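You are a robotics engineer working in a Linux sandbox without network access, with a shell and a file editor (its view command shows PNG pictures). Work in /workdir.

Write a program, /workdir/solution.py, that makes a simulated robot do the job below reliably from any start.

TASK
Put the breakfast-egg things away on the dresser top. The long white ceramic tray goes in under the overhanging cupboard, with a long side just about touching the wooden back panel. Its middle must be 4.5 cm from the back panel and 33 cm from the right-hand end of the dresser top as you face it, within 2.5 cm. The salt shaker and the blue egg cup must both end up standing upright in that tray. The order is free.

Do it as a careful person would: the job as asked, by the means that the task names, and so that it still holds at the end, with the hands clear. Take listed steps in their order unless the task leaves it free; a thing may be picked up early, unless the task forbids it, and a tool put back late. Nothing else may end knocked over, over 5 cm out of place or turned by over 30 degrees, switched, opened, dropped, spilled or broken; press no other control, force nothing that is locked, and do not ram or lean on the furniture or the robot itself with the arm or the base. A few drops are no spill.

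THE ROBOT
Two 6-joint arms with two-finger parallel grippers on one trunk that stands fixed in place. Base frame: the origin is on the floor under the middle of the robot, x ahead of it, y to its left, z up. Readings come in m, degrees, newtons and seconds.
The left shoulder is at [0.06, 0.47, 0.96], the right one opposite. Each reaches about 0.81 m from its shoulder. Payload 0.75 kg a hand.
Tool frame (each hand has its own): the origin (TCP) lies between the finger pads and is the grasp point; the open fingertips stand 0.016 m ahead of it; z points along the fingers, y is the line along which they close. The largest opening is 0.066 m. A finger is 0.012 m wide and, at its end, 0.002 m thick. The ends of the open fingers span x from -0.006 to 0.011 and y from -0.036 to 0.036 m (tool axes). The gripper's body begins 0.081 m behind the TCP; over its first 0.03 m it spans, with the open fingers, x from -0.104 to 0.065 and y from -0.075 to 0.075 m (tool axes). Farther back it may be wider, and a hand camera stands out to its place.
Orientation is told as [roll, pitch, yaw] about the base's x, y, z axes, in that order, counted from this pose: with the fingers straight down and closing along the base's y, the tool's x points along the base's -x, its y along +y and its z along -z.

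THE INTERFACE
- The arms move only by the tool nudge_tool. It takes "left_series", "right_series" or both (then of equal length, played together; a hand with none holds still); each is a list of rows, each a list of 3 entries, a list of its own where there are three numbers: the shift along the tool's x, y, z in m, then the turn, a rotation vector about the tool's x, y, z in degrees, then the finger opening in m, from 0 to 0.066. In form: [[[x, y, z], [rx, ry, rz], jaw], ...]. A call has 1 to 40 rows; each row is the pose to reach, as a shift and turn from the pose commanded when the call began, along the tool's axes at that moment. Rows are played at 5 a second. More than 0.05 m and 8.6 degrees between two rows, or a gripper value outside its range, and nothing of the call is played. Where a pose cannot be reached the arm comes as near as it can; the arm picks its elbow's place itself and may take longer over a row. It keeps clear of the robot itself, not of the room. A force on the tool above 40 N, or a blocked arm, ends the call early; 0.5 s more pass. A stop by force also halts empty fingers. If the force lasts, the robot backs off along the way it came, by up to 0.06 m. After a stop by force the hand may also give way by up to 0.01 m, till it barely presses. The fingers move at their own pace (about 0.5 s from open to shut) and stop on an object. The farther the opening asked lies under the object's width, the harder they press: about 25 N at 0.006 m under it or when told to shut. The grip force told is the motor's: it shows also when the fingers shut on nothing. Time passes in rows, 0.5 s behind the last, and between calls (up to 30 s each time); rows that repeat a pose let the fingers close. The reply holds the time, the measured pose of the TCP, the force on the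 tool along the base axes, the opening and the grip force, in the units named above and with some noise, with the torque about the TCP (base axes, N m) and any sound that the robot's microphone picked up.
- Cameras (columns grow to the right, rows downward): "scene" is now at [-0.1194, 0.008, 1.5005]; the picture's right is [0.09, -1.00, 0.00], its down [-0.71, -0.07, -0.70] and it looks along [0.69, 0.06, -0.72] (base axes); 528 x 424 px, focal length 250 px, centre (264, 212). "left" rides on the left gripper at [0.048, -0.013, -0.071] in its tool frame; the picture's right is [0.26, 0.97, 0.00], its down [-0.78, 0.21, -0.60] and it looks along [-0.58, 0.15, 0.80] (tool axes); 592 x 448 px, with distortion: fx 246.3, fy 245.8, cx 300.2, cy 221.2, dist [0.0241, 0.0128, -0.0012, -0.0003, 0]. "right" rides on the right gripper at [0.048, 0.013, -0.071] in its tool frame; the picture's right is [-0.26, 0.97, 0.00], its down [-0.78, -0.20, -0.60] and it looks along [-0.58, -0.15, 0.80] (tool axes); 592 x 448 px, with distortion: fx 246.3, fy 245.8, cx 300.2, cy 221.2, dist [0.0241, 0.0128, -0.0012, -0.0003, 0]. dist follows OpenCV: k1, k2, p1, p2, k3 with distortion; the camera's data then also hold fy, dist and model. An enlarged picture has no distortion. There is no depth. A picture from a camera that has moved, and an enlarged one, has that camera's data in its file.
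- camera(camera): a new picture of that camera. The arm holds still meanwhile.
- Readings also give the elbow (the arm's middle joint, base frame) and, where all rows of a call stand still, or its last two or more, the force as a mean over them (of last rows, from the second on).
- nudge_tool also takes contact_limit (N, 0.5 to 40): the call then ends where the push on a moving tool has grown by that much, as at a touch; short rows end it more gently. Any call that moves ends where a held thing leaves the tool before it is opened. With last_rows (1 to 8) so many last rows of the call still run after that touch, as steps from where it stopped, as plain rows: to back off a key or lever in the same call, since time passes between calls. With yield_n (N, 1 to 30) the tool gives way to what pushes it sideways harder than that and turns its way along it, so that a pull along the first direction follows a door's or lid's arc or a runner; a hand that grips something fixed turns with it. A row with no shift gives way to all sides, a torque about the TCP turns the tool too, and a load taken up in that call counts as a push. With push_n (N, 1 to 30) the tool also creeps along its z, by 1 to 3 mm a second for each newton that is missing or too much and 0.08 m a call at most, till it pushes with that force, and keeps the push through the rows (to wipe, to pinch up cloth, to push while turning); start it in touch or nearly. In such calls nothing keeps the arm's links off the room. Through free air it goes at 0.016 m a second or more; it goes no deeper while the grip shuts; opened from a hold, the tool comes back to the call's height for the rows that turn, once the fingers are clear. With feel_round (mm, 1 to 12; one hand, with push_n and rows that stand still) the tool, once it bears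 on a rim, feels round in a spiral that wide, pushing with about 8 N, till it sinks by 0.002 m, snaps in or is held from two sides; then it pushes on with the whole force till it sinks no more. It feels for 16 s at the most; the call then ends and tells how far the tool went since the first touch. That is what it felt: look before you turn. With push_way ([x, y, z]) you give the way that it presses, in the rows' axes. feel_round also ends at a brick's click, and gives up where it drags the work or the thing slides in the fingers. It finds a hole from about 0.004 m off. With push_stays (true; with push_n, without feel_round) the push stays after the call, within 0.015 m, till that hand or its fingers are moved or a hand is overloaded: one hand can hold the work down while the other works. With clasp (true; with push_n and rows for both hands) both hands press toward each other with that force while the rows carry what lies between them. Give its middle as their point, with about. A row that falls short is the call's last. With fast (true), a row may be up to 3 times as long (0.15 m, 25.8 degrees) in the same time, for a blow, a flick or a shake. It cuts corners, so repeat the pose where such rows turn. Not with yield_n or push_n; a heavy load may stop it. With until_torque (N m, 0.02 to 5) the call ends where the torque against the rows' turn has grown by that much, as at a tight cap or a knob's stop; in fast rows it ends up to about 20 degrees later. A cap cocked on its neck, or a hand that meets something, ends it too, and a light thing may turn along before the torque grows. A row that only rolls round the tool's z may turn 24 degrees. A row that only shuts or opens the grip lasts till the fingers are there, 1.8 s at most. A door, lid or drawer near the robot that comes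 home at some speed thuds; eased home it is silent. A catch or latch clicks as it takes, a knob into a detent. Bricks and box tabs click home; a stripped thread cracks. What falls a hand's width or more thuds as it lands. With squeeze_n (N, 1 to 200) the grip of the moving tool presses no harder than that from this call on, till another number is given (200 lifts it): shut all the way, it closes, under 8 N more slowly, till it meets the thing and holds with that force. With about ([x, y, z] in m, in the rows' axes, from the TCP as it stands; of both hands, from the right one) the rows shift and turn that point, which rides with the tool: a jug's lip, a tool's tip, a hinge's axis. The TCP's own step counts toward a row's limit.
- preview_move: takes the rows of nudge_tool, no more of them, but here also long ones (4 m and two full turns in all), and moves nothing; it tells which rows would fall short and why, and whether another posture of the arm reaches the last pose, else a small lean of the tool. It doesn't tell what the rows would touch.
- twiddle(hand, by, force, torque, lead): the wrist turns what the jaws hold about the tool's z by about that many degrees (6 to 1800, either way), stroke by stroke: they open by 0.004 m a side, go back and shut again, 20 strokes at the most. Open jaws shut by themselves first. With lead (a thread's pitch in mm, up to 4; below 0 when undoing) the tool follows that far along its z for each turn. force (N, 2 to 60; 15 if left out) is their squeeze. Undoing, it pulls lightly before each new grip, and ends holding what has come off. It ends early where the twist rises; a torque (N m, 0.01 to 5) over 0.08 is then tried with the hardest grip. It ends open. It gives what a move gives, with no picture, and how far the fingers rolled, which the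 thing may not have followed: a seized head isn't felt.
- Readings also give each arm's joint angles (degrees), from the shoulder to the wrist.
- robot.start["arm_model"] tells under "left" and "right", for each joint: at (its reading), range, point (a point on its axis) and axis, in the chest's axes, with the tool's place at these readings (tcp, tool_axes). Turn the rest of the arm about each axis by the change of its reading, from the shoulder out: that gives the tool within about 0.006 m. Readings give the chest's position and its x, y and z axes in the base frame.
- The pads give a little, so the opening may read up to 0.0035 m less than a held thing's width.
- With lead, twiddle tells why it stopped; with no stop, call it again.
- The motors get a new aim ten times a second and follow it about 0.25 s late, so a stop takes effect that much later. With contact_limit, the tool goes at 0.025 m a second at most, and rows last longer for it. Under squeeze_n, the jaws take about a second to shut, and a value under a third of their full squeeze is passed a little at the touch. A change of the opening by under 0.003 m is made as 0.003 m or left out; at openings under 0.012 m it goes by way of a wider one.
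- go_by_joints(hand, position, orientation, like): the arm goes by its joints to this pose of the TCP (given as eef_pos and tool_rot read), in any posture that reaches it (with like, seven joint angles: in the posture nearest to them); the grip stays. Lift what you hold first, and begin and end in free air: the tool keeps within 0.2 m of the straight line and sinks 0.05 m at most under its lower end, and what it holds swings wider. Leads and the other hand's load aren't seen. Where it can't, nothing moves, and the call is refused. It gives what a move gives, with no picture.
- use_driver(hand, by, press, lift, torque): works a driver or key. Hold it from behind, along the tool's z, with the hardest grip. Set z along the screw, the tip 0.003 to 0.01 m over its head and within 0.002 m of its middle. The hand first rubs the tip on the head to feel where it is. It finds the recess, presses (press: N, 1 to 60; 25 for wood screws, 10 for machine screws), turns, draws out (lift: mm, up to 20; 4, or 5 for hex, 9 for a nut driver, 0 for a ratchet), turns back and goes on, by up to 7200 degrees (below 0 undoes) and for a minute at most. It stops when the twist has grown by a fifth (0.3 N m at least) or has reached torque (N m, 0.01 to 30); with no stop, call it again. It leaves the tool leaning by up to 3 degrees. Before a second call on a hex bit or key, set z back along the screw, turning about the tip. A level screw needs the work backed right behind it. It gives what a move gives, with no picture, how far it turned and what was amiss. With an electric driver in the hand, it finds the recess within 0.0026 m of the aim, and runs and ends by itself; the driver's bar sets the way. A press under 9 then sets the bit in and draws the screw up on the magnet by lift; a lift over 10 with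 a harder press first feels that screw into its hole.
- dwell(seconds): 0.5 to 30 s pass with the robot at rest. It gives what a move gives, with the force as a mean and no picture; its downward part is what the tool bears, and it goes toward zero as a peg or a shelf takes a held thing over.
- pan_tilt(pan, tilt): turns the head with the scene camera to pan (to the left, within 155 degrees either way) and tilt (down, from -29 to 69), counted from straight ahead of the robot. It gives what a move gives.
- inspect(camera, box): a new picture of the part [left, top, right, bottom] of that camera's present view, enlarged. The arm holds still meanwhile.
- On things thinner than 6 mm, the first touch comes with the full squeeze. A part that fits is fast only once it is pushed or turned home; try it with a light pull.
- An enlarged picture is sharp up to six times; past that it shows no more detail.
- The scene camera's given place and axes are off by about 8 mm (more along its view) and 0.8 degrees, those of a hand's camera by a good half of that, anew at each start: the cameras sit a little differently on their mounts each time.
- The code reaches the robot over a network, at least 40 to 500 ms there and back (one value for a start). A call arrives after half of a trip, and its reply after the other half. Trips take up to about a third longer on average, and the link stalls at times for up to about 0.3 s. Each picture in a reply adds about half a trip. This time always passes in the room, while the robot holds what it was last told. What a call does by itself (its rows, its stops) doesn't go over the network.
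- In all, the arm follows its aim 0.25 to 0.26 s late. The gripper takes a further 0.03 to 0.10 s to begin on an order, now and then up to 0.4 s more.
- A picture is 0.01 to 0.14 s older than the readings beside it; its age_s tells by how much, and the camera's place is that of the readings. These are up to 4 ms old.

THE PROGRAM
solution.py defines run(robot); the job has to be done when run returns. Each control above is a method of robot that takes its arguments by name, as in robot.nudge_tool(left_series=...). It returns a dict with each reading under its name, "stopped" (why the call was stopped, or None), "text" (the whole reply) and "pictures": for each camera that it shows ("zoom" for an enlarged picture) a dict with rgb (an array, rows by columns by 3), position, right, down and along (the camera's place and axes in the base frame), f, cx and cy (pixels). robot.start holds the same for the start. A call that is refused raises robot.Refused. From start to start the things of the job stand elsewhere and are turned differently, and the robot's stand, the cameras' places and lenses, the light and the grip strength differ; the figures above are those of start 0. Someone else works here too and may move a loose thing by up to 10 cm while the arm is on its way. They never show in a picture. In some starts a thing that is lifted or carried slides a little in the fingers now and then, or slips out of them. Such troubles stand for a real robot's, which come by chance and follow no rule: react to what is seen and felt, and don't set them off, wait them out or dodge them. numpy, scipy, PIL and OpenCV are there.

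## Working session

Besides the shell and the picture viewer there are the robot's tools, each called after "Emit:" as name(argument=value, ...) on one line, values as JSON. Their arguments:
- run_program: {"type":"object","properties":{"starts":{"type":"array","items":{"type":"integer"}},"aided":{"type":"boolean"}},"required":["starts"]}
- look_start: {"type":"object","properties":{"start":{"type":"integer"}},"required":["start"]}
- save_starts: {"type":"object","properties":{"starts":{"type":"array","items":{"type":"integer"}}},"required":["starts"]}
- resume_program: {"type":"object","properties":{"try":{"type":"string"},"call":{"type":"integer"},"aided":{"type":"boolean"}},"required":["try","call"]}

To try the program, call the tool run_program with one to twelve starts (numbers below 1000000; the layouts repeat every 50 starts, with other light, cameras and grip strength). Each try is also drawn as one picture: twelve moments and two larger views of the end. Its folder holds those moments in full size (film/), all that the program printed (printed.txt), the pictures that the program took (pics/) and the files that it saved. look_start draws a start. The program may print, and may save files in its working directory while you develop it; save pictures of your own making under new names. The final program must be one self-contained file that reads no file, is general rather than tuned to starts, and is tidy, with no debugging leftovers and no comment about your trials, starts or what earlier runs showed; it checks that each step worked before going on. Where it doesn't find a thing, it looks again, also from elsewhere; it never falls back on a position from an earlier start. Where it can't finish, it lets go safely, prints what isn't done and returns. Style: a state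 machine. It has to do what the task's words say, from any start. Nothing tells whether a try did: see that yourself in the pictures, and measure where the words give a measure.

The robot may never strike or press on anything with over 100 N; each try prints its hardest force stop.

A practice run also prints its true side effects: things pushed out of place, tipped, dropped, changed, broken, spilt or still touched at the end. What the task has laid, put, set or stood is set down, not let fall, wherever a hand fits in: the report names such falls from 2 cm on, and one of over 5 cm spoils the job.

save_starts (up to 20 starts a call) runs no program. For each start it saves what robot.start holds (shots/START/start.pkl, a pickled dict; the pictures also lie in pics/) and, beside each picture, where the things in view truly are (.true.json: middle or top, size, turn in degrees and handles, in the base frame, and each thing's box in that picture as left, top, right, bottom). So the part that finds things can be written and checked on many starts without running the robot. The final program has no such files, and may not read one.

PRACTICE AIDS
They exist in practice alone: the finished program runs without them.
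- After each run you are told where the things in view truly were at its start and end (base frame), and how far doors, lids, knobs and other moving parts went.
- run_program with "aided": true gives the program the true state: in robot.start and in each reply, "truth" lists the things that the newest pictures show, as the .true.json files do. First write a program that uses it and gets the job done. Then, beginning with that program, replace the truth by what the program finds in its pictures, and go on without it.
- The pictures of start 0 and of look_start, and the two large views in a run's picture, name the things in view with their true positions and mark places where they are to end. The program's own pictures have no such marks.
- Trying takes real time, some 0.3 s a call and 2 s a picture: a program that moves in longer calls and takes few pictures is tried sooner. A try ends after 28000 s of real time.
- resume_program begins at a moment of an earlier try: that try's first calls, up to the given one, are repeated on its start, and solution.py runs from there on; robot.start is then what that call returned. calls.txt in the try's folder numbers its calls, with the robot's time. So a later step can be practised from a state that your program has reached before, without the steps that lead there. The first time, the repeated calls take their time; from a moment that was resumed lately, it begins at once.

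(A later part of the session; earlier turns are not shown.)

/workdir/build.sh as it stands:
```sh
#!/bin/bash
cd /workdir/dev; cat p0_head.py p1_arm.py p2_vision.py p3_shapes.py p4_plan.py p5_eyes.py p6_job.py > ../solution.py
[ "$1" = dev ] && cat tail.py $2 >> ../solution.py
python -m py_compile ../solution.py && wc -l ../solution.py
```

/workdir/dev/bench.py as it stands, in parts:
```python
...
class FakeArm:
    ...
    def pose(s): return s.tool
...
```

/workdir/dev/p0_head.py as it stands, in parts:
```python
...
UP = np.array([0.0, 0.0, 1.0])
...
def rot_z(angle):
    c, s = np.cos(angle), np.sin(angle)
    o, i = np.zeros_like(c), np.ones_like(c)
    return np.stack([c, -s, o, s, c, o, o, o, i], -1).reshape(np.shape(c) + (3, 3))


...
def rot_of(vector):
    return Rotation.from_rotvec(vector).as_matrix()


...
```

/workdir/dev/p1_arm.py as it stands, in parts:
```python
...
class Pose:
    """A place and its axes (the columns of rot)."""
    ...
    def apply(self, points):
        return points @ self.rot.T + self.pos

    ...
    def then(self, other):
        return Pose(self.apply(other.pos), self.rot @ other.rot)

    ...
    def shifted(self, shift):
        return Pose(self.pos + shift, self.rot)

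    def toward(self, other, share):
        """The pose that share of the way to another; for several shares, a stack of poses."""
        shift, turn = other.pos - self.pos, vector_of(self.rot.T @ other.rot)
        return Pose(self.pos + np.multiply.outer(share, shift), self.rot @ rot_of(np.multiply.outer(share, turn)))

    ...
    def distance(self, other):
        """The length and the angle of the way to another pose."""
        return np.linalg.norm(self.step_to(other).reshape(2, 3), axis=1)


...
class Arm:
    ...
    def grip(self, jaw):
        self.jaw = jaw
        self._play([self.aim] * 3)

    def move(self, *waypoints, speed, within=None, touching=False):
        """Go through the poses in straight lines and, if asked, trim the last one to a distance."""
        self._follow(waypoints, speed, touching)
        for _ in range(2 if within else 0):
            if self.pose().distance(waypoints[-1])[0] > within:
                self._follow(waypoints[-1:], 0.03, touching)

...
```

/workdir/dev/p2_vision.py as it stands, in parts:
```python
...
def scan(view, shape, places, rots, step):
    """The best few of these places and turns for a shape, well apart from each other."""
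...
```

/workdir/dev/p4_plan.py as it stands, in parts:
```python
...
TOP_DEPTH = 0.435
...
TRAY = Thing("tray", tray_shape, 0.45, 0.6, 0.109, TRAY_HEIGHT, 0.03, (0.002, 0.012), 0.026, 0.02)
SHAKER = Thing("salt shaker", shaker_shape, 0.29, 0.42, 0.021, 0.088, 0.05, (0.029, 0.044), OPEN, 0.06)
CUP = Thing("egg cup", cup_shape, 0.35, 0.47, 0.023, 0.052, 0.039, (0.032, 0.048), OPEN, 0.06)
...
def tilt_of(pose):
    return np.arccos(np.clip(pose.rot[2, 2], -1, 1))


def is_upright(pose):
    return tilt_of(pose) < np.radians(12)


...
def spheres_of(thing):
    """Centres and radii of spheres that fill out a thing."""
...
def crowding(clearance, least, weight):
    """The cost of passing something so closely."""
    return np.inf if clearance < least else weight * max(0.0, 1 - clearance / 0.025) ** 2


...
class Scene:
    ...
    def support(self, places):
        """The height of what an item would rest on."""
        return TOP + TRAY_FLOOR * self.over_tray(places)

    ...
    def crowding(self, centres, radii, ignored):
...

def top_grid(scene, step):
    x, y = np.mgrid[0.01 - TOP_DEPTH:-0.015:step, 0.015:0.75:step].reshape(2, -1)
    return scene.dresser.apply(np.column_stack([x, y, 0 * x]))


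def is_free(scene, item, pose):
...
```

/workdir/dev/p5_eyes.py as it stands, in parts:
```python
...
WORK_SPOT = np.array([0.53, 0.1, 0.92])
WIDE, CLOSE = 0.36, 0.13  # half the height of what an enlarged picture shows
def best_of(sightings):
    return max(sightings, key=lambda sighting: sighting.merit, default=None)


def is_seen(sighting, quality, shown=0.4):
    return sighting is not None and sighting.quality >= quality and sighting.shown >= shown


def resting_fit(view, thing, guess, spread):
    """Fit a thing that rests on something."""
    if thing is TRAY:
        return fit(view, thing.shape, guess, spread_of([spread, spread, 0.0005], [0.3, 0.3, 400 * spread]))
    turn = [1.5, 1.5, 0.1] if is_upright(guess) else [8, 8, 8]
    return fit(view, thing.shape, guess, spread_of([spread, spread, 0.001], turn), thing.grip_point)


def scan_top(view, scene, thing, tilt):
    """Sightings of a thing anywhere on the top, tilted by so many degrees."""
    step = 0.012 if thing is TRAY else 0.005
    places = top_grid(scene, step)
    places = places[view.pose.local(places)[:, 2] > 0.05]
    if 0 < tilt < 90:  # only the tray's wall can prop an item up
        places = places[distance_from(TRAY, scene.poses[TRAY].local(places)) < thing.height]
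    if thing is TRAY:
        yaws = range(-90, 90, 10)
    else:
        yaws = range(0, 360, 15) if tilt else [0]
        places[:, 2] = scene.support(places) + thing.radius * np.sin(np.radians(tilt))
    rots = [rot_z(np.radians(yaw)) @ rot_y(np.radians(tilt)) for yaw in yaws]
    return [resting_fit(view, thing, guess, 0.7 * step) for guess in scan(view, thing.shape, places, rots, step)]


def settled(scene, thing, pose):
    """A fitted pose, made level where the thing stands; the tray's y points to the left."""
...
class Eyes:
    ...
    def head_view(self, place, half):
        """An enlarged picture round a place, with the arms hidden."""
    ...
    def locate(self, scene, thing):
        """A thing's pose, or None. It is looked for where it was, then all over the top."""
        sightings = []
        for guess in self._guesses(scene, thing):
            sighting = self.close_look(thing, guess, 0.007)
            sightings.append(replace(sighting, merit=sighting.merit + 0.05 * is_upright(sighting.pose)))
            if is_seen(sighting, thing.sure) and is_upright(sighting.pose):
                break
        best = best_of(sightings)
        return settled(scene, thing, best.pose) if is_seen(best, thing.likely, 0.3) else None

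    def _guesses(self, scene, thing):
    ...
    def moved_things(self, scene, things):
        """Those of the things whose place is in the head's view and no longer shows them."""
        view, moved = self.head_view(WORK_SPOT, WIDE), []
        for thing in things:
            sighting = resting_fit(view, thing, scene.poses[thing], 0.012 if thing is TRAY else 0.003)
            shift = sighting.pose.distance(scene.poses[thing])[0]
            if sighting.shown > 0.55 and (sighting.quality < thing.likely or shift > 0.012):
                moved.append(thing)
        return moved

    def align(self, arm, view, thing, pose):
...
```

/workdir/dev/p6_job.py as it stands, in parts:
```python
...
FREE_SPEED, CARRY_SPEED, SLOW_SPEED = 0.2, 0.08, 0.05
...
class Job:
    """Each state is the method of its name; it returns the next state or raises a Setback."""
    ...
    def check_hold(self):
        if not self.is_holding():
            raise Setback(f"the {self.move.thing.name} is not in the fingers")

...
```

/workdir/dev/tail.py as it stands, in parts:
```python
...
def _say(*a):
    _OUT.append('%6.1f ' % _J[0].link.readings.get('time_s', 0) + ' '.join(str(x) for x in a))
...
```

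Emit:
run_program(starts=[0,1,2,3,5,6,9,10,11,12])

```text
start 0: the program ran to its end; ended at 144 s after 106 calls; force stops 0; side effects: none; picture: runs/017_start0/film.png
truly, at the start (base frame, m): boiled potato dish middle [0.36, 0.152, 0.902], turned 0.0 degrees; dresser top top [0.536, 0.4, 0.89], turned -90.0 degrees; salt shaker middle [0.424, -0.052, 0.934], turned -78.0 degrees; egg cup middle [0.532, -0.067, 0.916], turned 41.0 degrees; wine glass middle [0.601, 0.242, 1.334], turned -104.0 degrees; tea caddy lid middle [0.647, 0.398, 0.995], turned to -0.0 degrees (shut 0.0, open 100.0); wine glass middle [0.598, 0.34, 1.334], turned -95.0 degrees; wine glass middle [0.601, 0.133, 1.334], turned -103.0 degrees; right dresser drawer middle [0.476, 0.1, 0.774], slid to 0.0 (shut 0.0, open 0.272); tea caddy middle [0.65, 0.398, 0.94], turned -90.0 degrees; wine glass middle [0.602, -0.068, 1.334], turned -81.0 degrees; wine glass middle [0.598, 0.032, 1.334], turned -77.0 degrees; pasta caddy lid middle [0.647, 0.548, 1.015], turned to -0.0 degrees (shut 0.0, open 100.0)
truly, at the end (base frame, m): boiled potato dish middle [0.722, 0.11, 0.902], turned 1.0 degrees; dresser top top [0.536, 0.4, 0.89], turned -90.0 degrees; salt shaker middle [0.723, 0.133, 0.939], turned -52.0 degrees; egg cup middle [0.723, 0.056, 0.921], turned 48.0 degrees; green coffee cup middle [0.591, 0.56, 1.292], turned -91.0 degrees; pasta caddy lid middle [0.647, 0.548, 1.015], turned to -0.0 degrees (shut 0.0, open 100.0); left dresser drawer middle [0.476, 0.7, 0.774], slid to 0.0 (shut 0.0, open 0.272); pasta caddy middle [0.65, 0.548, 0.95], turned -90.0 degrees; tea caddy lid middle [0.647, 0.398, 0.995], turned to -0.0 degrees (shut 0.0, open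 100.0); sugar caddy lid middle [0.647, 0.698, 0.995], turned to -0.0 degrees (shut 0.0, open 100.0); tea caddy middle [0.65, 0.398, 0.94], turned -90.0 degrees
truly, parts that move: tea caddy lid turns from 0 (shut) to 100 (open) degrees: -0 at the start, -0 to -0 on the way, -0 at the end; right dresser drawer slides from 0 (shut) to 272 (open) mm: 0 at the start, 0 to 0 on the way, 0 at the end; pasta caddy lid turns from 0 (shut) to 100 (open) degrees: -0 at the start, -0 to -0 on the way, -0 at the end; left dresser drawer slides from 0 (shut) to 272 (open) mm: 0 at the start, 0 to 0 on the way, 0 at the end; sugar caddy lid turns from 0 (shut) to 100 (open) degrees: -0 at the start, -0 to -0 on the way, -0 at the end
The tray is in its place, with the salt shaker and the egg cup standing in it.

start 1: the program ran to its end; ended at 174 s after 106 calls; force stops 0; side effects: none; picture: runs/017_start1/film.png
truly, at the start (base frame, m): boiled potato dish middle [0.378, 0.188, 0.902], turned 0.0 degrees; dresser top top [0.536, 0.5, 0.89], turned -90.0 degrees; salt shaker middle [0.367, 0.036, 0.934], turned 21.0 degrees; egg cup middle [0.547, -0.055, 0.916], turned 48.0 degrees; right dresser drawer middle [0.476, 0.2, 0.774], slid to 0.0 (shut 0.0, open 0.272); wine glass middle [0.598, 0.132, 1.334], turned -77.0 degrees; wine glass middle [0.601, 0.232, 1.334], turned -103.0 degrees; wine glass middle [0.602, 0.032, 1.334], turned -81.0 degrees; wine glass middle [0.601, 0.342, 1.334], turned -104.0 degrees
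truly, at the end (base frame, m): boiled potato dish middle [0.722, 0.206, 0.902], turned 1.0 degrees; dresser top top [0.536, 0.5, 0.89], turned -90.0 degrees; salt shaker middle [0.722, 0.233, 0.939], turned 37.0 degrees; egg cup middle [0.725, 0.15, 0.921], turned 87.0 degrees; tea caddy lid middle [0.596, 0.53, 0.995], turned to -0.0 degrees (shut 0.0, open 100.0); tea caddy middle [0.599, 0.53, 0.94], turned -90.0 degrees; pasta caddy lid middle [0.596, 0.68, 1.015], turned to -0.0 degrees (shut 0.0, open 100.0); pasta caddy middle [0.599, 0.68, 0.95], turned -90.0 degrees; green coffee cup middle [0.592, 0.66, 1.292], turned -91.0 degrees; wine glass middle [0.598, 0.44, 1.334], turned -95.0 degrees
truly, parts that move: right dresser drawer slides from 0 (shut) to 272 (open) mm: 0 at the start, 0 to 0 on the way, 0 at the end; tea caddy lid turns from 0 (shut) to 100 (open) degrees: -0 at the start, -0 to -0 on the way, -0 at the end; pasta caddy lid turns from 0 (shut) to 100 (open) degrees: -0 at the start, -0 to -0 on the way, -0 at the end
The tray is in its place, with the salt shaker and the egg cup standing in it.

start 2: the program ran to its end; ended at 133 s after 99 calls; force stops 0; side effects: none; picture: runs/017_start2/film.png
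truly, at the start (base frame, m): boiled potato dish middle [0.513, 0.057, 0.902], turned 0.0 degrees; dresser top top [0.536, 0.4, 0.89], turned -90.0 degrees; salt shaker middle [0.357, -0.082, 0.934], turned -154.0 degrees; egg cup middle [0.572, -0.112, 0.916], turned 82.0 degrees; right dresser drawer middle [0.476, 0.1, 0.774], slid to 0.0 (shut 0.0, open 0.272); wine glass middle [0.601, 0.132, 1.334], turned -103.0 degrees; wine glass middle [0.601, 0.242, 1.334], turned -104.0 degrees; wine glass middle [0.598, 0.032, 1.334], turned -77.0 degrees; tea caddy lid middle [0.647, 0.349, 0.995], turned to -0.0 degrees (shut 0.0, open 100.0); wine glass middle [0.598, 0.34, 1.334], turned -95.0 degrees; tea caddy middle [0.65, 0.349, 0.94], turned -90.0 degrees; wine glass middle [0.602, -0.068, 1.334], turned -81.0 degrees
truly, at the end (base frame, m): boiled potato dish middle [0.723, 0.107, 0.902], turned 0.0 degrees; dresser top top [0.536, 0.4, 0.89], turned -90.0 degrees; salt shaker middle [0.723, 0.134, 0.939], turned -132.0 degrees; egg cup middle [0.722, 0.049, 0.921], turned 124.0 degrees; green coffee cup middle [0.592, 0.56, 1.292], turned -91.0 degrees; pasta caddy lid middle [0.647, 0.499, 1.015], turned to -0.0 degrees (shut 0.0, open 100.0); left dresser drawer middle [0.476, 0.7, 0.774], slid to 0.0 (shut 0.0, open 0.272); sugar caddy lid middle [0.648, 0.649, 0.995], turned to -0.0 degrees (shut 0.0, open 100.0); pasta caddy middle [0.65, 0.499, 0.95], turned -90.0 degrees; tea caddy lid middle [0.647, 0.349, 0.995], turned to -0.0 degrees (shut 0.0, open 100.0); sugar caddy middle [0.65, 0.649, 0.94], turned -90.0 degrees
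truly, parts that move: right dresser drawer slides from 0 (shut) to 272 (open) mm: 0 at the start, 0 to 0 on the way, 0 at the end; tea caddy lid turns from 0 (shut) to 100 (open) degrees: -0 at the start, -0 to -0 on the way, -0 at the end; pasta caddy lid turns from 0 (shut) to 100 (open) degrees: -0 at the start, -0 to -0 on the way, -0 at the end; left dresser drawer slides from 0 (shut) to 272 (open) mm: 0 at the start, 0 to 0 on the way, 0 at the end; sugar caddy lid turns from 0 (shut) to 100 (open) degrees: -0 at the start, -0 to -0 on the way, -0 at the end
The tray is in its place, with the salt shaker and the egg cup standing in it.

start 3: the program ran to its end; ended at 238 s after 172 calls; force stops 0; side effects: none; picture: runs/017_start3/film.png
truly, at the start (base frame, m): boiled potato dish middle [0.398, 0.033, 0.902], turned 0.0 degrees; dresser top top [0.536, 0.4, 0.89], turned -90.0 degrees; salt shaker middle [0.402, -0.152, 0.934], turned -1.0 degrees; egg cup middle [0.569, -0.112, 0.916], turned -138.0 degrees; right dresser drawer middle [0.476, 0.1, 0.774], slid to 0.0 (shut 0.0, open 0.272); wine glass middle [0.601, 0.132, 1.334], turned -103.0 degrees; wine glass middle [0.598, 0.032, 1.334], turned -77.0 degrees; wine glass middle [0.602, -0.068, 1.334], turned -81.0 degrees; wine glass middle [0.601, 0.242, 1.334], turned -104.0 degrees
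truly, at the end (base frame, m): boiled potato dish middle [0.723, 0.111, 0.902], turned 0.0 degrees; dresser top top [0.536, 0.4, 0.89], turned -90.0 degrees; salt shaker middle [0.721, 0.054, 0.939], turned -5.0 degrees; egg cup middle [0.721, 0.137, 0.921], turned -99.0 degrees; pasta caddy lid middle [0.647, 0.522, 1.015], turned to -0.0 degrees (shut 0.0, open 100.0); green coffee cup middle [0.592, 0.56, 1.292], turned -91.0 degrees; left dresser drawer middle [0.476, 0.7, 0.774], slid to 0.0 (shut 0.0, open 0.272); pasta caddy middle [0.65, 0.522, 0.95], turned -90.0 degrees; sugar caddy lid middle [0.648, 0.672, 0.995], turned to -0.0 degrees (shut 0.0, open 100.0); tea caddy lid middle [0.647, 0.372, 0.995], turned to -0.0 degrees (shut 0.0, open 100.0); sugar caddy middle [0.65, 0.672, 0.94], turned -90.0 degrees; tea caddy middle [0.65, 0.372, 0.94], turned -90.0 degrees
truly, parts that move: right dresser drawer slides from 0 (shut) to 272 (open) mm: 0 at the start, 0 to 0 on the way, 0 at the end; pasta caddy lid turns from 0 (shut) to 100 (open) degrees: -0 at the start, -0 to -0 on the way, -0 at the end; left dresser drawer slides from 0 (shut) to 272 (open) mm: 0 at the start, 0 to 0 on the way, 0 at the end; sugar caddy lid turns from 0 (shut) to 100 (open) degrees: -0 at the start, -0 to -0 on the way, -0 at the end; tea caddy lid turns from 0 (shut) to 100 (open) degrees: -0 at the start, -0 to -0 on the way, -0 at the end
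The egg cup has slid in the fingers.
The salt shaker is no longer where it was.
The salt shaker is no longer where it was.
The salt shaker is no longer where it was.
The salt shaker is no longer where it was.
The salt shaker is no longer where it was.
The tray is in its place, with the salt shaker and the egg cup standing in it.

start 5: the program ran to its end; ended at 247 s after 135 calls; force stops 0; side effects: none; picture: runs/017_start5/film.png
truly, at the start (base frame, m): boiled potato dish middle [0.637, 0.063, 0.902], turned 0.0 degrees; dresser top top [0.536, 0.4, 0.89], turned -90.0 degrees; salt shaker middle [0.396, -0.113, 0.934], turned 171.0 degrees; egg cup middle [0.52, 0.01, 0.916], turned -158.0 degrees; wine glass middle [0.601, 0.132, 1.334], turned -103.0 degrees; wine glass middle [0.601, 0.242, 1.334], turned -104.0 degrees; wine glass middle [0.598, 0.032, 1.334], turned -77.0 degrees; wine glass middle [0.598, 0.34, 1.334], turned -95.0 degrees; right dresser drawer middle [0.476, 0.1, 0.774], slid to 0.0 (shut 0.0, open 0.272); wine glass middle [0.602, -0.068, 1.334], turned -81.0 degrees
truly, at the end (base frame, m): boiled potato dish middle [0.722, 0.108, 0.902], turned 1.0 degrees; dresser top top [0.536, 0.4, 0.89], turned -90.0 degrees; salt shaker middle [0.724, 0.051, 0.939], turned 170.0 degrees; egg cup middle [0.722, 0.133, 0.921], turned -157.0 degrees; green coffee cup middle [0.592, 0.56, 1.292], turned -91.0 degrees; left dresser drawer middle [0.476, 0.7, 0.774], slid to 0.0 (shut 0.0, open 0.272); pasta caddy lid middle [0.694, 0.58, 1.015], turned to -0.0 degrees (shut 0.0, open 100.0); tea caddy lid middle [0.694, 0.43, 0.995], turned to -0.0 degrees (shut 0.0, open 100.0)
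truly, parts that move: right dresser drawer slides from 0 (shut) to 272 (open) mm: 0 at the start, 0 to 0 on the way, 0 at the end; left dresser drawer slides from 0 (shut) to 272 (open) mm: 0 at the start, 0 to 0 on the way, 0 at the end; tea caddy lid turns from 0 (shut) to 100 (open) degrees: -0 at the start, -0 to -0 on the way, -0 at the end; pasta caddy lid turns from 0 (shut) to 100 (open) degrees: -0 at the start, -0 to -0 on the way, -0 at the end
APPROACH: the hand does not see the egg cup where it was
The tray is in its place, with the salt shaker and the egg cup standing in it.

start 6: the program ran to its end; ended at 175 s after 102 calls; force stops 0; side effects: none; picture: runs/017_start6/film.png
truly, at the start (base frame, m): boiled potato dish middle [0.453, 0.193, 0.902], turned 0.0 degrees; dresser top top [0.536, 0.4, 0.89], turned -90.0 degrees; salt shaker middle [0.403, 0.039, 0.934], turned -46.0 degrees; egg cup middle [0.453, -0.075, 0.916], turned 53.0 degrees; right dresser drawer middle [0.476, 0.1, 0.774], slid to 0.0 (shut 0.0, open 0.272); tea caddy lid middle [0.58, 0.43, 0.995], turned to -0.0 degrees (shut 0.0, open 100.0); wine glass middle [0.601, 0.242, 1.334], turned -104.0 degrees; wine glass middle [0.601, 0.133, 1.334], turned -103.0 degrees; wine glass middle [0.602, -0.068, 1.334], turned -81.0 degrees; wine glass middle [0.598, 0.032, 1.334], turned -77.0 degrees; tea caddy middle [0.583, 0.43, 0.94], turned -90.0 degrees; wine glass middle [0.598, 0.34, 1.334], turned -95.0 degrees
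truly, at the end (base frame, m): boiled potato dish middle [0.722, 0.105, 0.902], turned 1.0 degrees; dresser top top [0.536, 0.4, 0.89], turned -90.0 degrees; salt shaker middle [0.724, 0.13, 0.939], turned -26.0 degrees; egg cup middle [0.725, 0.047, 0.921], turned 127.0 degrees; pasta caddy lid middle [0.58, 0.58, 1.015], turned to -0.0 degrees (shut 0.0, open 100.0); tea caddy lid middle [0.58, 0.43, 0.995], turned to -0.0 degrees (shut 0.0, open 100.0); pasta caddy middle [0.583, 0.58, 0.95], turned -90.0 degrees; tea caddy middle [0.583, 0.43, 0.94], turned -90.0 degrees; sugar caddy lid middle [0.58, 0.73, 0.995], turned to -0.0 degrees (shut 0.0, open 100.0); green coffee cup middle [0.591, 0.56, 1.292], turned -91.0 degrees; left dresser drawer middle [0.476, 0.7, 0.774], slid to 0.0 (shut 0.0, open 0.272); sugar caddy middle [0.583, 0.73, 0.94], turned -90.0 degrees
truly, parts that move: right dresser drawer slides from 0 (shut) to 272 (open) mm: 0 at the start, 0 to 0 on the way, 0 at the end; tea caddy lid turns from 0 (shut) to 100 (open) degrees: -0 at the start, -0 to -0 on the way, -0 at the end; pasta caddy lid turns from 0 (shut) to 100 (open) degrees: -0 at the start, -0 to -0 on the way, -0 at the end; sugar caddy lid turns from 0 (shut) to 100 (open) degrees: -0 at the start, -0 to -0 on the way, -0 at the end; left dresser drawer slides from 0 (shut) to 272 (open) mm: 0 at the start, 0 to 0 on the way, 0 at the end
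The tray is in its place, with the salt shaker and the egg cup standing in it.

start 9: the program ran to its end; ended at 143 s after 94 calls; force stops 0; side effects: none; picture: runs/017_start9/film.png
truly, at the start (base frame, m): boiled potato dish middle [0.489, 0.057, 0.902], turned 0.0 degrees; dresser top top [0.536, 0.4, 0.89], turned -90.0 degrees; salt shaker middle [0.365, -0.003, 0.934], turned 62.0 degrees; egg cup middle [0.472, -0.088, 0.916], turned -15.0 degrees; right dresser drawer middle [0.476, 0.1, 0.774], slid to 0.0 (shut 0.0, open 0.272); wine glass middle [0.601, 0.132, 1.334], turned -103.0 degrees; wine glass middle [0.601, 0.242, 1.334], turned -104.0 degrees; tea caddy lid middle [0.647, 0.366, 0.995], turned to -0.0 degrees (shut 0.0, open 100.0); wine glass middle [0.598, 0.032, 1.334], turned -77.0 degrees; wine glass middle [0.598, 0.34, 1.334], turned -95.0 degrees; wine glass middle [0.602, -0.068, 1.334], turned -81.0 degrees; tea caddy middle [0.65, 0.366, 0.94], turned -90.0 degrees
truly, at the end (base frame, m): boiled potato dish middle [0.723, 0.109, 0.902], turned 0.0 degrees; dresser top top [0.536, 0.4, 0.89], turned -90.0 degrees; salt shaker middle [0.725, 0.134, 0.939], turned 76.0 degrees; egg cup middle [0.724, 0.053, 0.921], turned -24.0 degrees; pasta caddy lid middle [0.647, 0.516, 1.015], turned to -0.0 degrees (shut 0.0, open 100.0); green coffee cup middle [0.592, 0.56, 1.292], turned -91.0 degrees; left dresser drawer middle [0.476, 0.7, 0.774], slid to 0.0 (shut 0.0, open 0.272); pasta caddy middle [0.65, 0.516, 0.95], turned -90.0 degrees; sugar caddy lid middle [0.648, 0.666, 0.995], turned to -0.0 degrees (shut 0.0, open 100.0); tea caddy lid middle [0.647, 0.366, 0.995], turned to -0.0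 degrees (shut 0.0, open 100.0); sugar caddy middle [0.65, 0.666, 0.94], turned -90.0 degrees; tea caddy middle [0.65, 0.366, 0.94], turned -90.0 degrees
truly, parts that move: right dresser drawer slides from 0 (shut) to 272 (open) mm: 0 at the start, 0 to 0 on the way, 0 at the end; tea caddy lid turns from 0 (shut) to 100 (open) degrees: -0 at the start, -0 to -0 on the way, -0 at the end; pasta caddy lid turns from 0 (shut) to 100 (open) degrees: -0 at the start, -0 to -0 on the way, -0 at the end; left dresser drawer slides from 0 (shut) to 272 (open) mm: 0 at the start, 0 to 0 on the way, 0 at the end; sugar caddy lid turns from 0 (shut) to 100 (open) degrees: -0 at the start, -0 to -0 on the way, -0 at the end
The tray is in its place, with the salt shaker and the egg cup standing in it.

start 10: the program ran to its end; ended at 184 s after 146 calls; force stops 0; side effects: none; picture: runs/017_start10/film.png
truly, at the start (base frame, m): boiled potato dish middle [0.444, 0.181, 0.902], turned 0.0 degrees; dresser top top [0.536, 0.4, 0.89], turned -90.0 degrees; salt shaker middle [0.399, -0.155, 0.934], turned 25.0 degrees; egg cup middle [0.539, -0.143, 0.916], turned -27.0 degrees; right dresser drawer middle [0.476, 0.1, 0.774], slid to 0.0 (shut 0.0, open 0.272); wine glass middle [0.601, 0.133, 1.334], turned -103.0 degrees; wine glass middle [0.601, 0.242, 1.334], turned -104.0 degrees; tea caddy lid middle [0.647, 0.371, 0.995], turned to -0.0 degrees (shut 0.0, open 100.0); wine glass middle [0.598, 0.032, 1.334], turned -77.0 degrees; wine glass middle [0.602, -0.068, 1.334], turned -81.0 degrees; wine glass middle [0.598, 0.34, 1.334], turned -95.0 degrees; tea caddy middle [0.65, 0.371, 0.94], turned -90.0 degrees
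truly, at the end (base frame, m): boiled potato dish middle [0.723, 0.107, 0.902], turned 0.0 degrees; dresser top top [0.536, 0.4, 0.89], turned -90.0 degrees; salt shaker middle [0.721, 0.133, 0.939], turned 65.0 degrees; egg cup middle [0.727, 0.055, 0.921], turned 13.0 degrees; pasta caddy lid middle [0.647, 0.521, 1.015], turned to -0.0 degrees (shut 0.0, open 100.0); green coffee cup middle [0.591, 0.56, 1.292], turned -91.0 degrees; left dresser drawer middle [0.476, 0.7, 0.774], slid to 0.0 (shut 0.0, open 0.272); pasta caddy middle [0.65, 0.521, 0.95], turned -90.0 degrees; sugar caddy lid middle [0.647, 0.671, 0.995], turned to -0.0 degrees (shut 0.0, open 100.0); tea caddy lid middle [0.647, 0.371, 0.995], turned to -0.0 degrees (shut 0.0, open 100.0); sugar caddy middle [0.65, 0.671, 0.94], turned -90.0 degrees; tea caddy middle [0.65, 0.371, 0.94], turned -90.0 degrees
truly, parts that move: right dresser drawer slides from 0 (shut) to 272 (open) mm: 0 at the start, 0 to 0 on the way, 0 at the end; tea caddy lid turns from 0 (shut) to 100 (open) degrees: -0 at the start, -0 to -0 on the way, -0 at the end; pasta caddy lid turns from 0 (shut) to 100 (open) degrees: -0 at the start, -0 to -0 on the way, -0 at the end; left dresser drawer slides from 0 (shut) to 272 (open) mm: 0 at the start, 0 to 0 on the way, 0 at the end; sugar caddy lid turns from 0 (shut) to 100 (open) degrees: -0 at the start, -0 to -0 on the way, -0 at the end
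APPROACH: the hand does not see the egg cup where it was
The egg cup has slid in the fingers.
The tray is in its place, with the salt shaker and the egg cup standing in it.

start 11: the program ran to its end; ended at 220 s after 126 calls; force stops 0; side effects: none; picture: runs/017_start11/film.png
truly, at the start (base frame, m): boiled potato dish middle [0.395, 0.189, 0.902], turned 0.0 degrees; dresser top top [0.536, 0.4, 0.89], turned -90.0 degrees; salt shaker middle [0.437, -0.012, 0.934], turned -60.0 degrees; egg cup middle [0.425, -0.131, 0.916], turned 61.0 degrees; wine glass middle [0.601, 0.133, 1.334], turned -103.0 degrees; wine glass middle [0.601, 0.242, 1.334], turned -104.0 degrees; wine glass middle [0.598, 0.032, 1.334], turned -77.0 degrees; right dresser drawer middle [0.476, 0.1, 0.774], slid to 0.0 (shut 0.0, open 0.272); wine glass middle [0.598, 0.34, 1.334], turned -95.0 degrees; tea caddy lid middle [0.592, 0.43, 0.995], turned to -0.0 degrees (shut 0.0, open 100.0); wine glass middle [0.602, -0.068, 1.334], turned -81.0 degrees; tea caddy middle [0.595, 0.43, 0.94], turned -90.0 degrees
truly, at the end (base frame, m): boiled potato dish middle [0.722, 0.106, 0.902], turned 0.0 degrees; dresser top top [0.536, 0.4, 0.89], turned -90.0 degrees; salt shaker middle [0.723, 0.13, 0.939], turned -44.0 degrees; egg cup middle [0.723, 0.05, 0.921], turned 115.0 degrees; pasta caddy lid middle [0.592, 0.58, 1.015], turned to -0.0 degrees (shut 0.0, open 100.0); tea caddy lid middle [0.592, 0.43, 0.995], turned to -0.0 degrees (shut 0.0, open 100.0); pasta caddy middle [0.595, 0.58, 0.95], turned -90.0 degrees; tea caddy middle [0.595, 0.43, 0.94], turned -90.0 degrees; green coffee cup middle [0.591, 0.56, 1.292], turned -91.0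 degrees; sugar caddy lid middle [0.592, 0.73, 0.995], turned to -0.0 degrees (shut 0.0, open 100.0); left dresser drawer middle [0.476, 0.7, 0.774], slid to 0.0 (shut 0.0, open 0.272); sugar caddy middle [0.595, 0.73, 0.94], turned -90.0 degrees
truly, parts that move: right dresser drawer slides from 0 (shut) to 272 (open) mm: 0 at the start, 0 to 0 on the way, 0 at the end; tea caddy lid turns from 0 (shut) to 100 (open) degrees: -0 at the start, -0 to -0 on the way, -0 at the end; pasta caddy lid turns from 0 (shut) to 100 (open) degrees: -0 at the start, -0 to -0 on the way, -0 at the end; sugar caddy lid turns from 0 (shut) to 100 (open) degrees: -0 at the start, -0 to -0 on the way, -0 at the end; left dresser drawer slides from 0 (shut) to 272 (open) mm: 0 at the start, 0 to 0 on the way, 0 at the end
APPROACH: the hand does not see the egg cup where it was
The tray is in its place, with the salt shaker and the egg cup standing in it.

start 12: the program ran to its end; ended at 183 s after 101 calls; force stops 0; side effects: none; picture: runs/017_start12/film.png
truly, at the start (base frame, m): boiled potato dish middle [0.408, 0.039, 0.902], turned 0.0 degrees; dresser top top [0.536, 0.4, 0.89], turned -90.0 degrees; salt shaker middle [0.351, -0.158, 0.934], turned 130.0 degrees; egg cup middle [0.551, -0.07, 0.916], turned -121.0 degrees; right dresser drawer middle [0.476, 0.1, 0.774], slid to 0.0 (shut 0.0, open 0.272); wine glass middle [0.602, -0.068, 1.334], turned -81.0 degrees; wine glass middle [0.598, 0.032, 1.334], turned -77.0 degrees; wine glass middle [0.601, 0.133, 1.334], turned -103.0 degrees; wine glass middle [0.601, 0.242, 1.334], turned -104.0 degrees
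truly, at the end (base frame, m): boiled potato dish middle [0.723, 0.109, 0.902], turned 0.0 degrees; dresser top top [0.536, 0.4, 0.89], turned -90.0 degrees; salt shaker middle [0.724, 0.053, 0.939], turned 136.0 degrees; egg cup middle [0.722, 0.136, 0.921], turned -117.0 degrees; pasta caddy lid middle [0.579, 0.58, 1.015], turned to -0.0 degrees (shut 0.0, open 100.0); tea caddy lid middle [0.579, 0.43, 0.995], turned to -0.0 degrees (shut 0.0, open 100.0); pasta caddy middle [0.582, 0.58, 0.95], turned -90.0 degrees; tea caddy middle [0.582, 0.43, 0.94], turned -90.0 degrees; sugar caddy lid middle [0.579, 0.73, 0.995], turned to -0.0 degrees (shut 0.0, open 100.0); green coffee cup middle [0.591, 0.56, 1.292], turned -91.0 degrees; left dresser drawer middle [0.476, 0.7, 0.774], slid to 0.0 (shut 0.0, open 0.272); sugar caddy middle [0.582, 0.73, 0.94], turned -90.0 degrees
truly, parts that move: right dresser drawer slides from 0 (shut) to 272 (open) mm: 0 at the start, 0 to 0 on the way, 0 at the end; pasta caddy lid turns from 0 (shut) to 100 (open) degrees: -0 at the start, -0 to -0 on the way, -0 at the end; tea caddy lid turns from 0 (shut) to 100 (open) degrees: -0 at the start, -0 to -0 on the way, -0 at the end; sugar caddy lid turns from 0 (shut) to 100 (open) degrees: -0 at the start, -0 to -0 on the way, -0 at the end; left dresser drawer slides from 0 (shut) to 272 (open) mm: 0 at the start, 0 to 0 on the way, 0 at the end
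The tray is in its place, with the salt shaker and the egg cup standing in it.
```

```bash
cd /workdir && python res.py 017 | cut -c1-260; for s in 5 10 11; do grep -E "REJECTED|= egg" runs/017_start$s/dev.txt | head -5 | cut -c1-100; echo; done; grep -E "moved_things shaker|locate shaker|REROUTE|PLAN" runs/017_start3/dev.txt | cut -c1-130 | head -36
```

```text
start0 sal/l50 egg/r50 tra/l40 | q t0.64 s0.46 c0.53 h0.44 cal0.51 chi3 F34 | tray(-45.9,327.9,0.4) sal(-2,24) egg(0,-53) 143.3
start1 sal/l58 egg/r42 tra/l45 | q t0.73 s0.45 c0.44 h0.41 cal0.58 chi5 F26 | tray(-45.2,329.9,0.8) sal(-2,26) egg(3,-56) 172.7
start2 sal/l50 egg/r50 tra/l40 | q t0.74 s0.41 c0.54 h0.39 cal0.54 chi4 F32 | tray(-46.0,329.9,0.6) sal(-1,28) egg(0,-57) 132.4
start3 egg/r50 REROUTE egg/r50 REROUTE egg/r56 REROUTE egg/r55 REROUTE egg/r56 REROUTE egg/r56 REROUTE egg/r56 sal/r58 tra/l40 | q t0.61 s0.46 c0.54 h0.40 cal0.55 chi4 F29 | tray(-45.9,332.0,0.8) sal(-3,-56) egg(-2,26) 229.5
start5 egg/l42 REJECTED SETBACK egg/l42 tra/l45 sal/r58 tra/l40 | q t0.68 s0.46 c0.12 h0.39 cal0.53 chi14 F29 | tray(-46.3,331.8,0.7) sal(2,-57) egg(2,26) 245.1
start6 sal/l58 egg/l42 tra/l40 | q t0.68 s0.42 c0.62 h0.43 cal0.55 chi4 F32 | tray(-46.3,329.0,1.3) sal(1,24) egg(4,-58) 173.2
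start9 sal/l50 egg/r50 tra/l40 | q t0.71 s0.44 c0.49 h0.44 cal0.59 chi2 F32 | tray(-46.5,331.5,0.8) sal(1,26) egg(3,-56) 142.2
start10 sal/l34 egg/r34 REJECTED SETBACK egg/r34 REROUTE egg/r34 tra/l40 | q t0.73 s0.41 c0.07 h0.34 cal0.52 chi16 F30 | tray(-46.0,329.2,-0.2) sal(-2,27) egg(6,-52) 178.3
start11 sal/l58 egg/r42 REJECTED SETBACK egg/r42 tra/l40 | q t0.52 s0.44 c0.11 h0.42 cal0.52 chi7 F31 | tray(-47.0,327.9,0.6) sal(0,25) egg(2,-55) 218.3
start12 egg/r50 sal/r50 tra/l40 | q t0.68 s0.46 c0.52 h0.42 cal0.58 chi4 F33 | tray(-45.6,332.5,0.5) sal(-1,-57) egg(0,26) 180.8
  12.4   = egg cup [-245.6 233.6 26.0] tilt0 yaw1.1
  35.4   #13 align cup q0.12 s1.00 chi14.0 REJECTED
  45.6   = egg cup [-296.7 212.5 26.0] tilt0 yaw1.1
 109.1   = egg cup [-126.3 313.7 31.0] tilt0 yaw1.1
 150.4   = egg cup [-283.8 252.5 31.0] tilt0 yaw1.1

  10.3   = egg cup [-227.7 79.6 26.0] tilt0 yaw0.8
  66.6   = egg cup [-227.4 79.5 26.0] tilt0 yaw0.8
  78.2   #37 align cup q0.07 s1.00 chi15.5 REJECTED
  86.0   = egg cup [-275.5 46.1 26.0] tilt0 yaw0.8
 135.5   = egg cup [-313.5 350.1 31.0] tilt0 yaw0.8

  12.8   = egg cup [-341.1 91.7 26.0] tilt0 yaw0.3
  77.6   = egg cup [-341.4 91.7 26.0] tilt0 yaw0.3
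  93.0   #31 align cup q0.11 s1.00 chi7.2 REJECTED
 103.2   = egg cup [-243.8 108.3 26.0] tilt0 yaw0.3
 165.3   = egg cup [-369.6 355.8 31.0] tilt0 yaw0.3

  12.0   #7 locate shaker q0.50 s1.00 at [387.7 -161.6 889.7] d [0.9 -0.3 -0.2] tilt2 yaw0.0
  12.0   PLAN egg cup/r p50 az-10>13 n4 [385.9 48.6 895.0] c1.5 cpu5
  27.0   #11 moved_things shaker q0.41 s1.00 at [386.9 -161.4 889.8] d [0.2 -0.5 -0.2] tilt1 yaw0.0
  43.9   #17 moved_things shaker q0.41 s1.00 at [387.0 -161.3 889.8] d [0.3 -0.4 -0.2] tilt1 yaw0.0
  48.1 REROUTE
  48.1   PLAN egg cup/r p50 az-3>24 n4 [385.0 -33.4 895.0] c1.6 cpu0
  51.1   #20 moved_things shaker q0.42 s1.00 at [386.8 -161.4 889.9] d [0.1 -0.5 -0.1] tilt1 yaw0.0
  55.0   #22 moved_things shaker q0.37 s1.00 at [387.0 -161.4 889.9] d [0.3 -0.5 -0.1] tilt1 yaw0.0
  59.1   #24 moved_things shaker q0.27 s0.67 at [386.7 -161.3 889.9] d [-0.0 -0.4 -0.1] tilt0 yaw-0.0
  59.1   #25 locate shaker q0.39 s0.67 at [386.8 -161.7 889.7] d [0.1 -0.8 -0.3] tilt1 yaw0.0
  59.1   #27 locate shaker q0.38 s0.67 at [387.2 -161.4 889.5] d [0.5 -0.1 -0.4] tilt1 yaw0.0
  59.1   #28 locate shaker q0.39 s0.11 at [417.0 -187.9 889.8] d [-7.7 -3.7 -0.1] tilt0 yaw-0.0
  59.1   #29 locate shaker q0.36 s0.09 at [388.9 -10.1 894.9] d [1.8 3.3 -0.1] tilt0 yaw0.0
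  59.1   #30 locate shaker q0.27 s0.87 at [389.1 59.0 906.9] d [4.0 4.0 -3.8] tilt56 yaw-96.9
  59.1   #31 locate shaker q0.18 s1.00 at [374.1 109.2 915.2] d [5.7 -7.7 3.1] tilt73 yaw-95.6
  59.1   #32 locate shaker q0.38 s1.00 at [622.3 388.4 937.8] d [14.8 9.3 13.2] tilt121 yaw-95.9
  59.1 REROUTE
  59.1   PLAN egg cup/r p56 az24>28 n4 [385.9 48.6 895.0] c0.7 cpu0
  70.0   #34 moved_things shaker q0.13 s1.00 at [623.1 390.4 942.7] d [0.8 2.0 4.9] tilt128 yaw-155.4
  70.0   #35 locate shaker q0.40 s1.00 at [622.9 388.9 937.5] d [0.5 0.6 -0.2] tilt121 yaw-147.8
  70.0   #37 locate shaker q0.38 s0.60 at [386.2 -161.1 890.0] d [-0.5 0.4 -0.2] tilt1 yaw0.0
  70.0   #38 locate shaker q0.22 s0.92 at [360.8 -152.8 890.1] d [-2.1 0.1 0.0] tilt2 yaw0.0
  70.0   #39 locate shaker q0.15 s0.63 at [389.2 41.9 895.0] d [0.7 -1.7 0.0] tilt2 yaw-0.0
  70.0   #40 locate shaker q0.29 s0.65 at [384.7 57.7 912.3] d [-0.4 4.0 1.4] tilt63 yaw-90.8
  70.0   #41 locate shaker q0.19 s1.00 at [606.1 379.4 924.2] d [-1.3 0.4 -0.5] tilt105 yaw-86.4
  70.0   #42 locate shaker q0.19 s1.00 at [621.5 388.1 912.5] d [-4.9 -1.2 1.8] tilt92 yaw-65.2
  70.0 REROUTE
  70.0   PLAN egg cup/r p55 az24>28 n4 [385.9 48.6 895.0] c0.6 cpu0
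  80.6   #44 moved_things shaker q0.13 s1.00 at [622.3 390.7 940.0] d [-0.6 1.8 2.5] tilt125 yaw-156.1
  80.6   #45 locate shaker q0.39 s1.00 at [622.3 388.8 937.4] d [-0.5 -0.2 -0.1] tilt122 yaw-151.1
  80.6   #47 locate shaker q0.39 s0.23 at [356.1 -59.9 890.2] d [-0.5 -0.2 0.0] tilt1 yaw0.0
  80.6   #48 locate shaker q0.17 s0.50 at [388.6 47.1 895.2] d [0.6 3.5 0.2] tilt2 yaw-0.0
  80.6   #49 locate shaker q0.25 s0.57 at [386.9 -161.2 889.8] d [0.4 0.2 -0.1] tilt0 yaw0.0
  80.6   #50 locate shaker q0.19 s0.90 at [372.3 110.0 918.4] d [4.2 -7.7 4.6] tilt76 yaw-110.4
  80.6   #51 locate shaker q0.20 s1.00 at [606.1 379.3 924.1] d [-1.1 0.3 -0.6] tilt105 yaw-86.6
  80.6   #52 locate shaker q0.27 s0.36 at [380.1 57.8 914.6] d [1.8 1.2 -1.2] tilt66 yaw-122.7
```

```bash
cd /workdir && python - <<'E'
p='dev/p4_plan.py'; s=open(p).read()
s=s.replace("""def top_grid(scene, step):
    x, y = np.mgrid[0.01 - TOP_DEPTH:-0.015:step, 0.015:0.75:step].reshape(2, -1)
    return scene.dresser.apply(np.column_stack([x, y, 0 * x]))
""","""def top_grid(scene, step):
    \"\"\"Places all over the top, but for those under the caddies.\"\"\"
    x, y = np.mgrid[0.01 - TOP_DEPTH:-0.015:step, 0.015:0.75:step].reshape(2, -1)
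    return scene.dresser.apply(np.column_stack([x, y, 0 * x])[(x < scene.caddies[0]) | (y < scene.caddies[1])])
""")
open(p,'w').write(s)
p='dev/p5_eyes.py'; s=open(p).read()
s=s.replace("""def scan_top(view, scene, thing, tilt):""","""def can_rest(scene, thing, pose):
    \"\"\"Whether a thing could stay in this pose: neither afloat, nor sunk, nor inside the furniture.\"\"\"
    centres, radii = spheres_of(thing)
    centres = pose.apply(centres)
    lowest = (centres[:, 2] - radii - scene.support(centres)).min()
    return (abs(lowest) < 0.014 and tilt_of(pose) < np.radians(108)
            and np.isfinite(scene.crowding(centres, radii - 0.015, scene.poses)))


def scan_top(view, scene, thing, tilt):""")
s=s.replace("""    return [resting_fit(view, thing, guess, 0.7 * step) for guess in scan(view, thing.shape, places, rots, step)]
""","""    fits = [resting_fit(view, thing, guess, 0.7 * step) for guess in scan(view, thing.shape, places, rots, step)]
    return [sighting for sighting in fits if can_rest(scene, thing, sighting.pose)]
""")
s=s.replace("""            sightings.append(replace(sighting, merit=sighting.merit + 0.05 * is_upright(sighting.pose)))
            if is_seen(sighting, thing.sure) and is_upright(sighting.pose):
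                break
        best = best_of(sightings)
        return settled(scene, thing, best.pose) if is_seen(best, thing.likely, 0.3) else None
""","""            if is_seen(sighting, thing.likely, 0.3) and can_rest(scene, thing, sighting.pose):
                stayed = thing in scene.poses and sighting.pose.distance(scene.poses[thing])[0] < 0.008
                sightings.append(replace(sighting, merit=sighting.merit + 0.05 * (is_upright(sighting.pose) + stayed)))
                if is_seen(sighting, thing.sure) and is_upright(sighting.pose):
                    break
        return settled(scene, thing, best_of(sightings).pose) if sightings else None
""")
s=s.replace("""        view, moved = self.head_view(WORK_SPOT, WIDE), []
        for thing in things:
            sighting = resting_fit(view, thing, scene.poses[thing], 0.012 if thing is TRAY else 0.003)
            shift = sighting.pose.distance(scene.poses[thing])[0]
            if sighting.shown > 0.55 and (sighting.quality < thing.likely or shift > 0.012):
                moved.append(thing)
        return moved
""","""        def is_gone(thing, view):
            sighting = resting_fit(view, thing, scene.poses[thing], 0.012 if thing is TRAY else 0.003)
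            shift = sighting.pose.distance(scene.poses[thing])[0]
            return sighting.shown > 0.55 and (sighting.quality < thing.likely or shift > 0.012)

        wide = self.head_view(WORK_SPOT, WIDE)
        return [thing for thing in things
                if is_gone(thing, wide) and is_gone(thing, self.head_view(scene.poses[thing].pos, CLOSE))]
""")
open(p,'w').write(s)
E
cat dev/bench.py | head -60
```

```text
exec(open('/workdir/dev/lib.py').read())
import re,time
def dresser_of(k):
    m=re.search(r'dresser \[(\S+) (\S+) (\S+)\] (\S+)',open('/workdir/runs/%s/dev.txt'%k).read()); v=[float(x) for x in m.groups()]
    return Pose(np.array(v[:3])/1000,rot_z(np.radians(v[3])))
def tscene(k,e):
    D=dresser_of(k); o=np.array([0.765,e['truth']['dresser top']['top'][1]-0.6225,TOP]); P={}
    for t,n in((TRAY,'tray'),(SHAKER,'salt'),(CUP,'cup')):
        p=true_pose(e,n); P[t]=D.then(Pose(p.pos-o,p.rot))
    return Scene(D,np.zeros(2),P)
def head_view_of(L,e):
    v=View(e['pic']); ref=[x for x in L if x['cam']=='scene' and x['fits'] and x['tag']=='survey'][0]
    fix=View(ref['pic']).pose.inverse().then(Pose(*ref['fits'][0]['cam'])); v.pose=v.pose.then(fix); return v
def standing(sc,t): return abs(sc.poses[t].pos[2]-0.8925)<0.0035
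def head_cases(LG):
    for k,L in LG.items():
        seen=set()
        for i,e in enumerate(L):
            if e['cam']=='scene' and e['tag']=='survey' and e['pic']['f']>1100 and e['fits']:
                sc=tscene(k,e); t={'shaker_shape':SHAKER,'cup_shape':CUP}.get(e['fits'][0]['shape'])
                if t and standing(sc,t) and np.linalg.norm(e['fits'][0]['guess'][0]-sc.poses[t].pos)<0.03:
                    key=(t.name,*(sc.poses[t].pos*50).round())
                    if key not in seen: seen.add(key); yield k,i,L,e,sc,t
def benchA(LG,false=False):
    rng=np.random.default_rng(1); R={}
    for k,i,L,e,sc,t in head_cases(LG):
        v=view_of(e); p=sc.poses[t]; where='wood' if p.pos[2]<0.8925 else 'tray' if p.pos[0]<0.68 else 'back'
        ss=[resting_fit(v,t,p.shifted(np.r_[rng.normal(0,0.006,2),0]),0.007) for _ in range(3)]
        err=max(np.linalg.norm(s.pose.apply(t.grip_point)-p.apply(t.grip_point)) for s in ss); q=min(s.quality for s in ss); fq=fl=0
        if false:
            fq=max([s.quality for s in scan_top(v,sc,t,0) if np.linalg.norm(s.pose.pos-p.pos)>0.015 and s.shown>.8],default=0)
            fl=max([s.quality for tl in(90,65,35) for s in scan_top(v,sc,t,tl) if tilt_of(s.pose)>0.5 and s.shown>.8],default=0)
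        R.setdefault((t.name,where),[]).append((err*1000,q,fq,fl,q-max(fq,fl),k,i))
    for key,r in sorted(R.items()):
        a=np.array([x[:5] for x in r]); w=r[a[:,0].argmax()]
        print(key,len(r),'err med %.1f max %.1f q min %.2f med %.2f'%(np.median(a[:,0]),a[:,0].max(),a[:,1].min(),np.median(a[:,1])),'false stand %.2f lying %.2f margin %.2f'%(a[:,2].max(),a[:,3].max(),a[:,4].min()) if false else '',w[5:])
class FakeArm:
    def __init__(s,tool): s.tool=tool; s.offset=np.zeros(3)
    def pose(s): return s.tool
def hand_case(e):
    v=view_of(e,True); T=tool_pose(e)
    v.hidden[:]=View(e['pic']).hidden
    return v,T
def world_tool(L,e,cache={}):
    ref=[x for x in L if x['cam']==e['cam'] and x['tag']=='start'][0]; f=ref['fits'][0]
    mount=Pose(*f['pose']).inverse().then(Pose(*f['cam'])); v=View(e['pic']); v.pose=Pose(*e['fits'][0]['cam']); T=v.pose.then(mount.inverse())
    for fg in both_fingers(FINGER_CORNERS,e['r'][e['cam']+'_finger_gap']): v.hide(T.apply(fg),4)
    return v,T
def benchB(LG):
    rng=np.random.default_rng(1); R={}
    for k,L in LG.items():
        for i,e in enumerate(L):
            if e['cam']!='scene' and e['tag']=='approach' and e['fits']:
                f=e['fits'][-1]; t={'shaker_shape':SHAKER,'cup_shape':CUP}.get(f['shape'])
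                if not t: continue
                v,T=world_tool(L,e); p=Pose(f['pose'][0],f['guess'][1]); far=np.linalg.norm(T.pos-p.apply(t.grip_point))>0.07; w=0.012 if far else 0.005
                ss=[fit(v,t.shape,p.shifted(rng.normal(0,w*.8,3)),w,2.5,pivot=t.grip_point) for _ in range(3)]
                pts=np.array([s.pose.apply(t.grip_point) for s in ss])
                R.setdefault((t.name,bool(far)),[]).append((1000*np.linalg.norm(np.ptp(pts,axis=0)),min(s.quality for s in ss),max(s.quality for s in ss),k,i))
    for key,r in sorted(R.items()):
```

```bash
cd /workdir && cat > dev/patch2.py <<'E'
_carry0 = Job.carry
_done = []
def _carry(self):
    m = self.move; rng = np.random.default_rng(int(1e4 * self.scene.poses[TRAY].pos[1]) % 1000)
    want = [SHAKER, CUP][rng.integers(2)]
    if not _done and m.thing is want:
        _done.append(1); arm = m.arm
        up = m.route[1]; mid = up.toward(m.route[-2], rng.uniform(0, 0.45))
        arm.move(up.then(m.grip), mid.then(m.grip), speed=CARRY_SPEED)
        t = mid.then(m.grip); pitch = np.degrees(np.arcsin(-t.rot[2, 2]))
        axis = rot_z(rng.uniform(-1.2, 1.2)) @ t.rot[:, 1]
        arm.move(Pose(t.pos - 0.012 * UP, rot_of(axis * np.radians(42)) @ t.rot), speed=CARRY_SPEED)
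        arm.grip(0.066); arm.move(arm.pose().shifted(0.04 * UP), speed=CARRY_SPEED); arm.grip(0.0)
        _say('TOPPLED', m.thing.name)
        self.check_hold()
    return _carry0(self)
Job.carry = _carry
E
./build.sh dev patch2.py
```

```text
1629 ../solution.py
```

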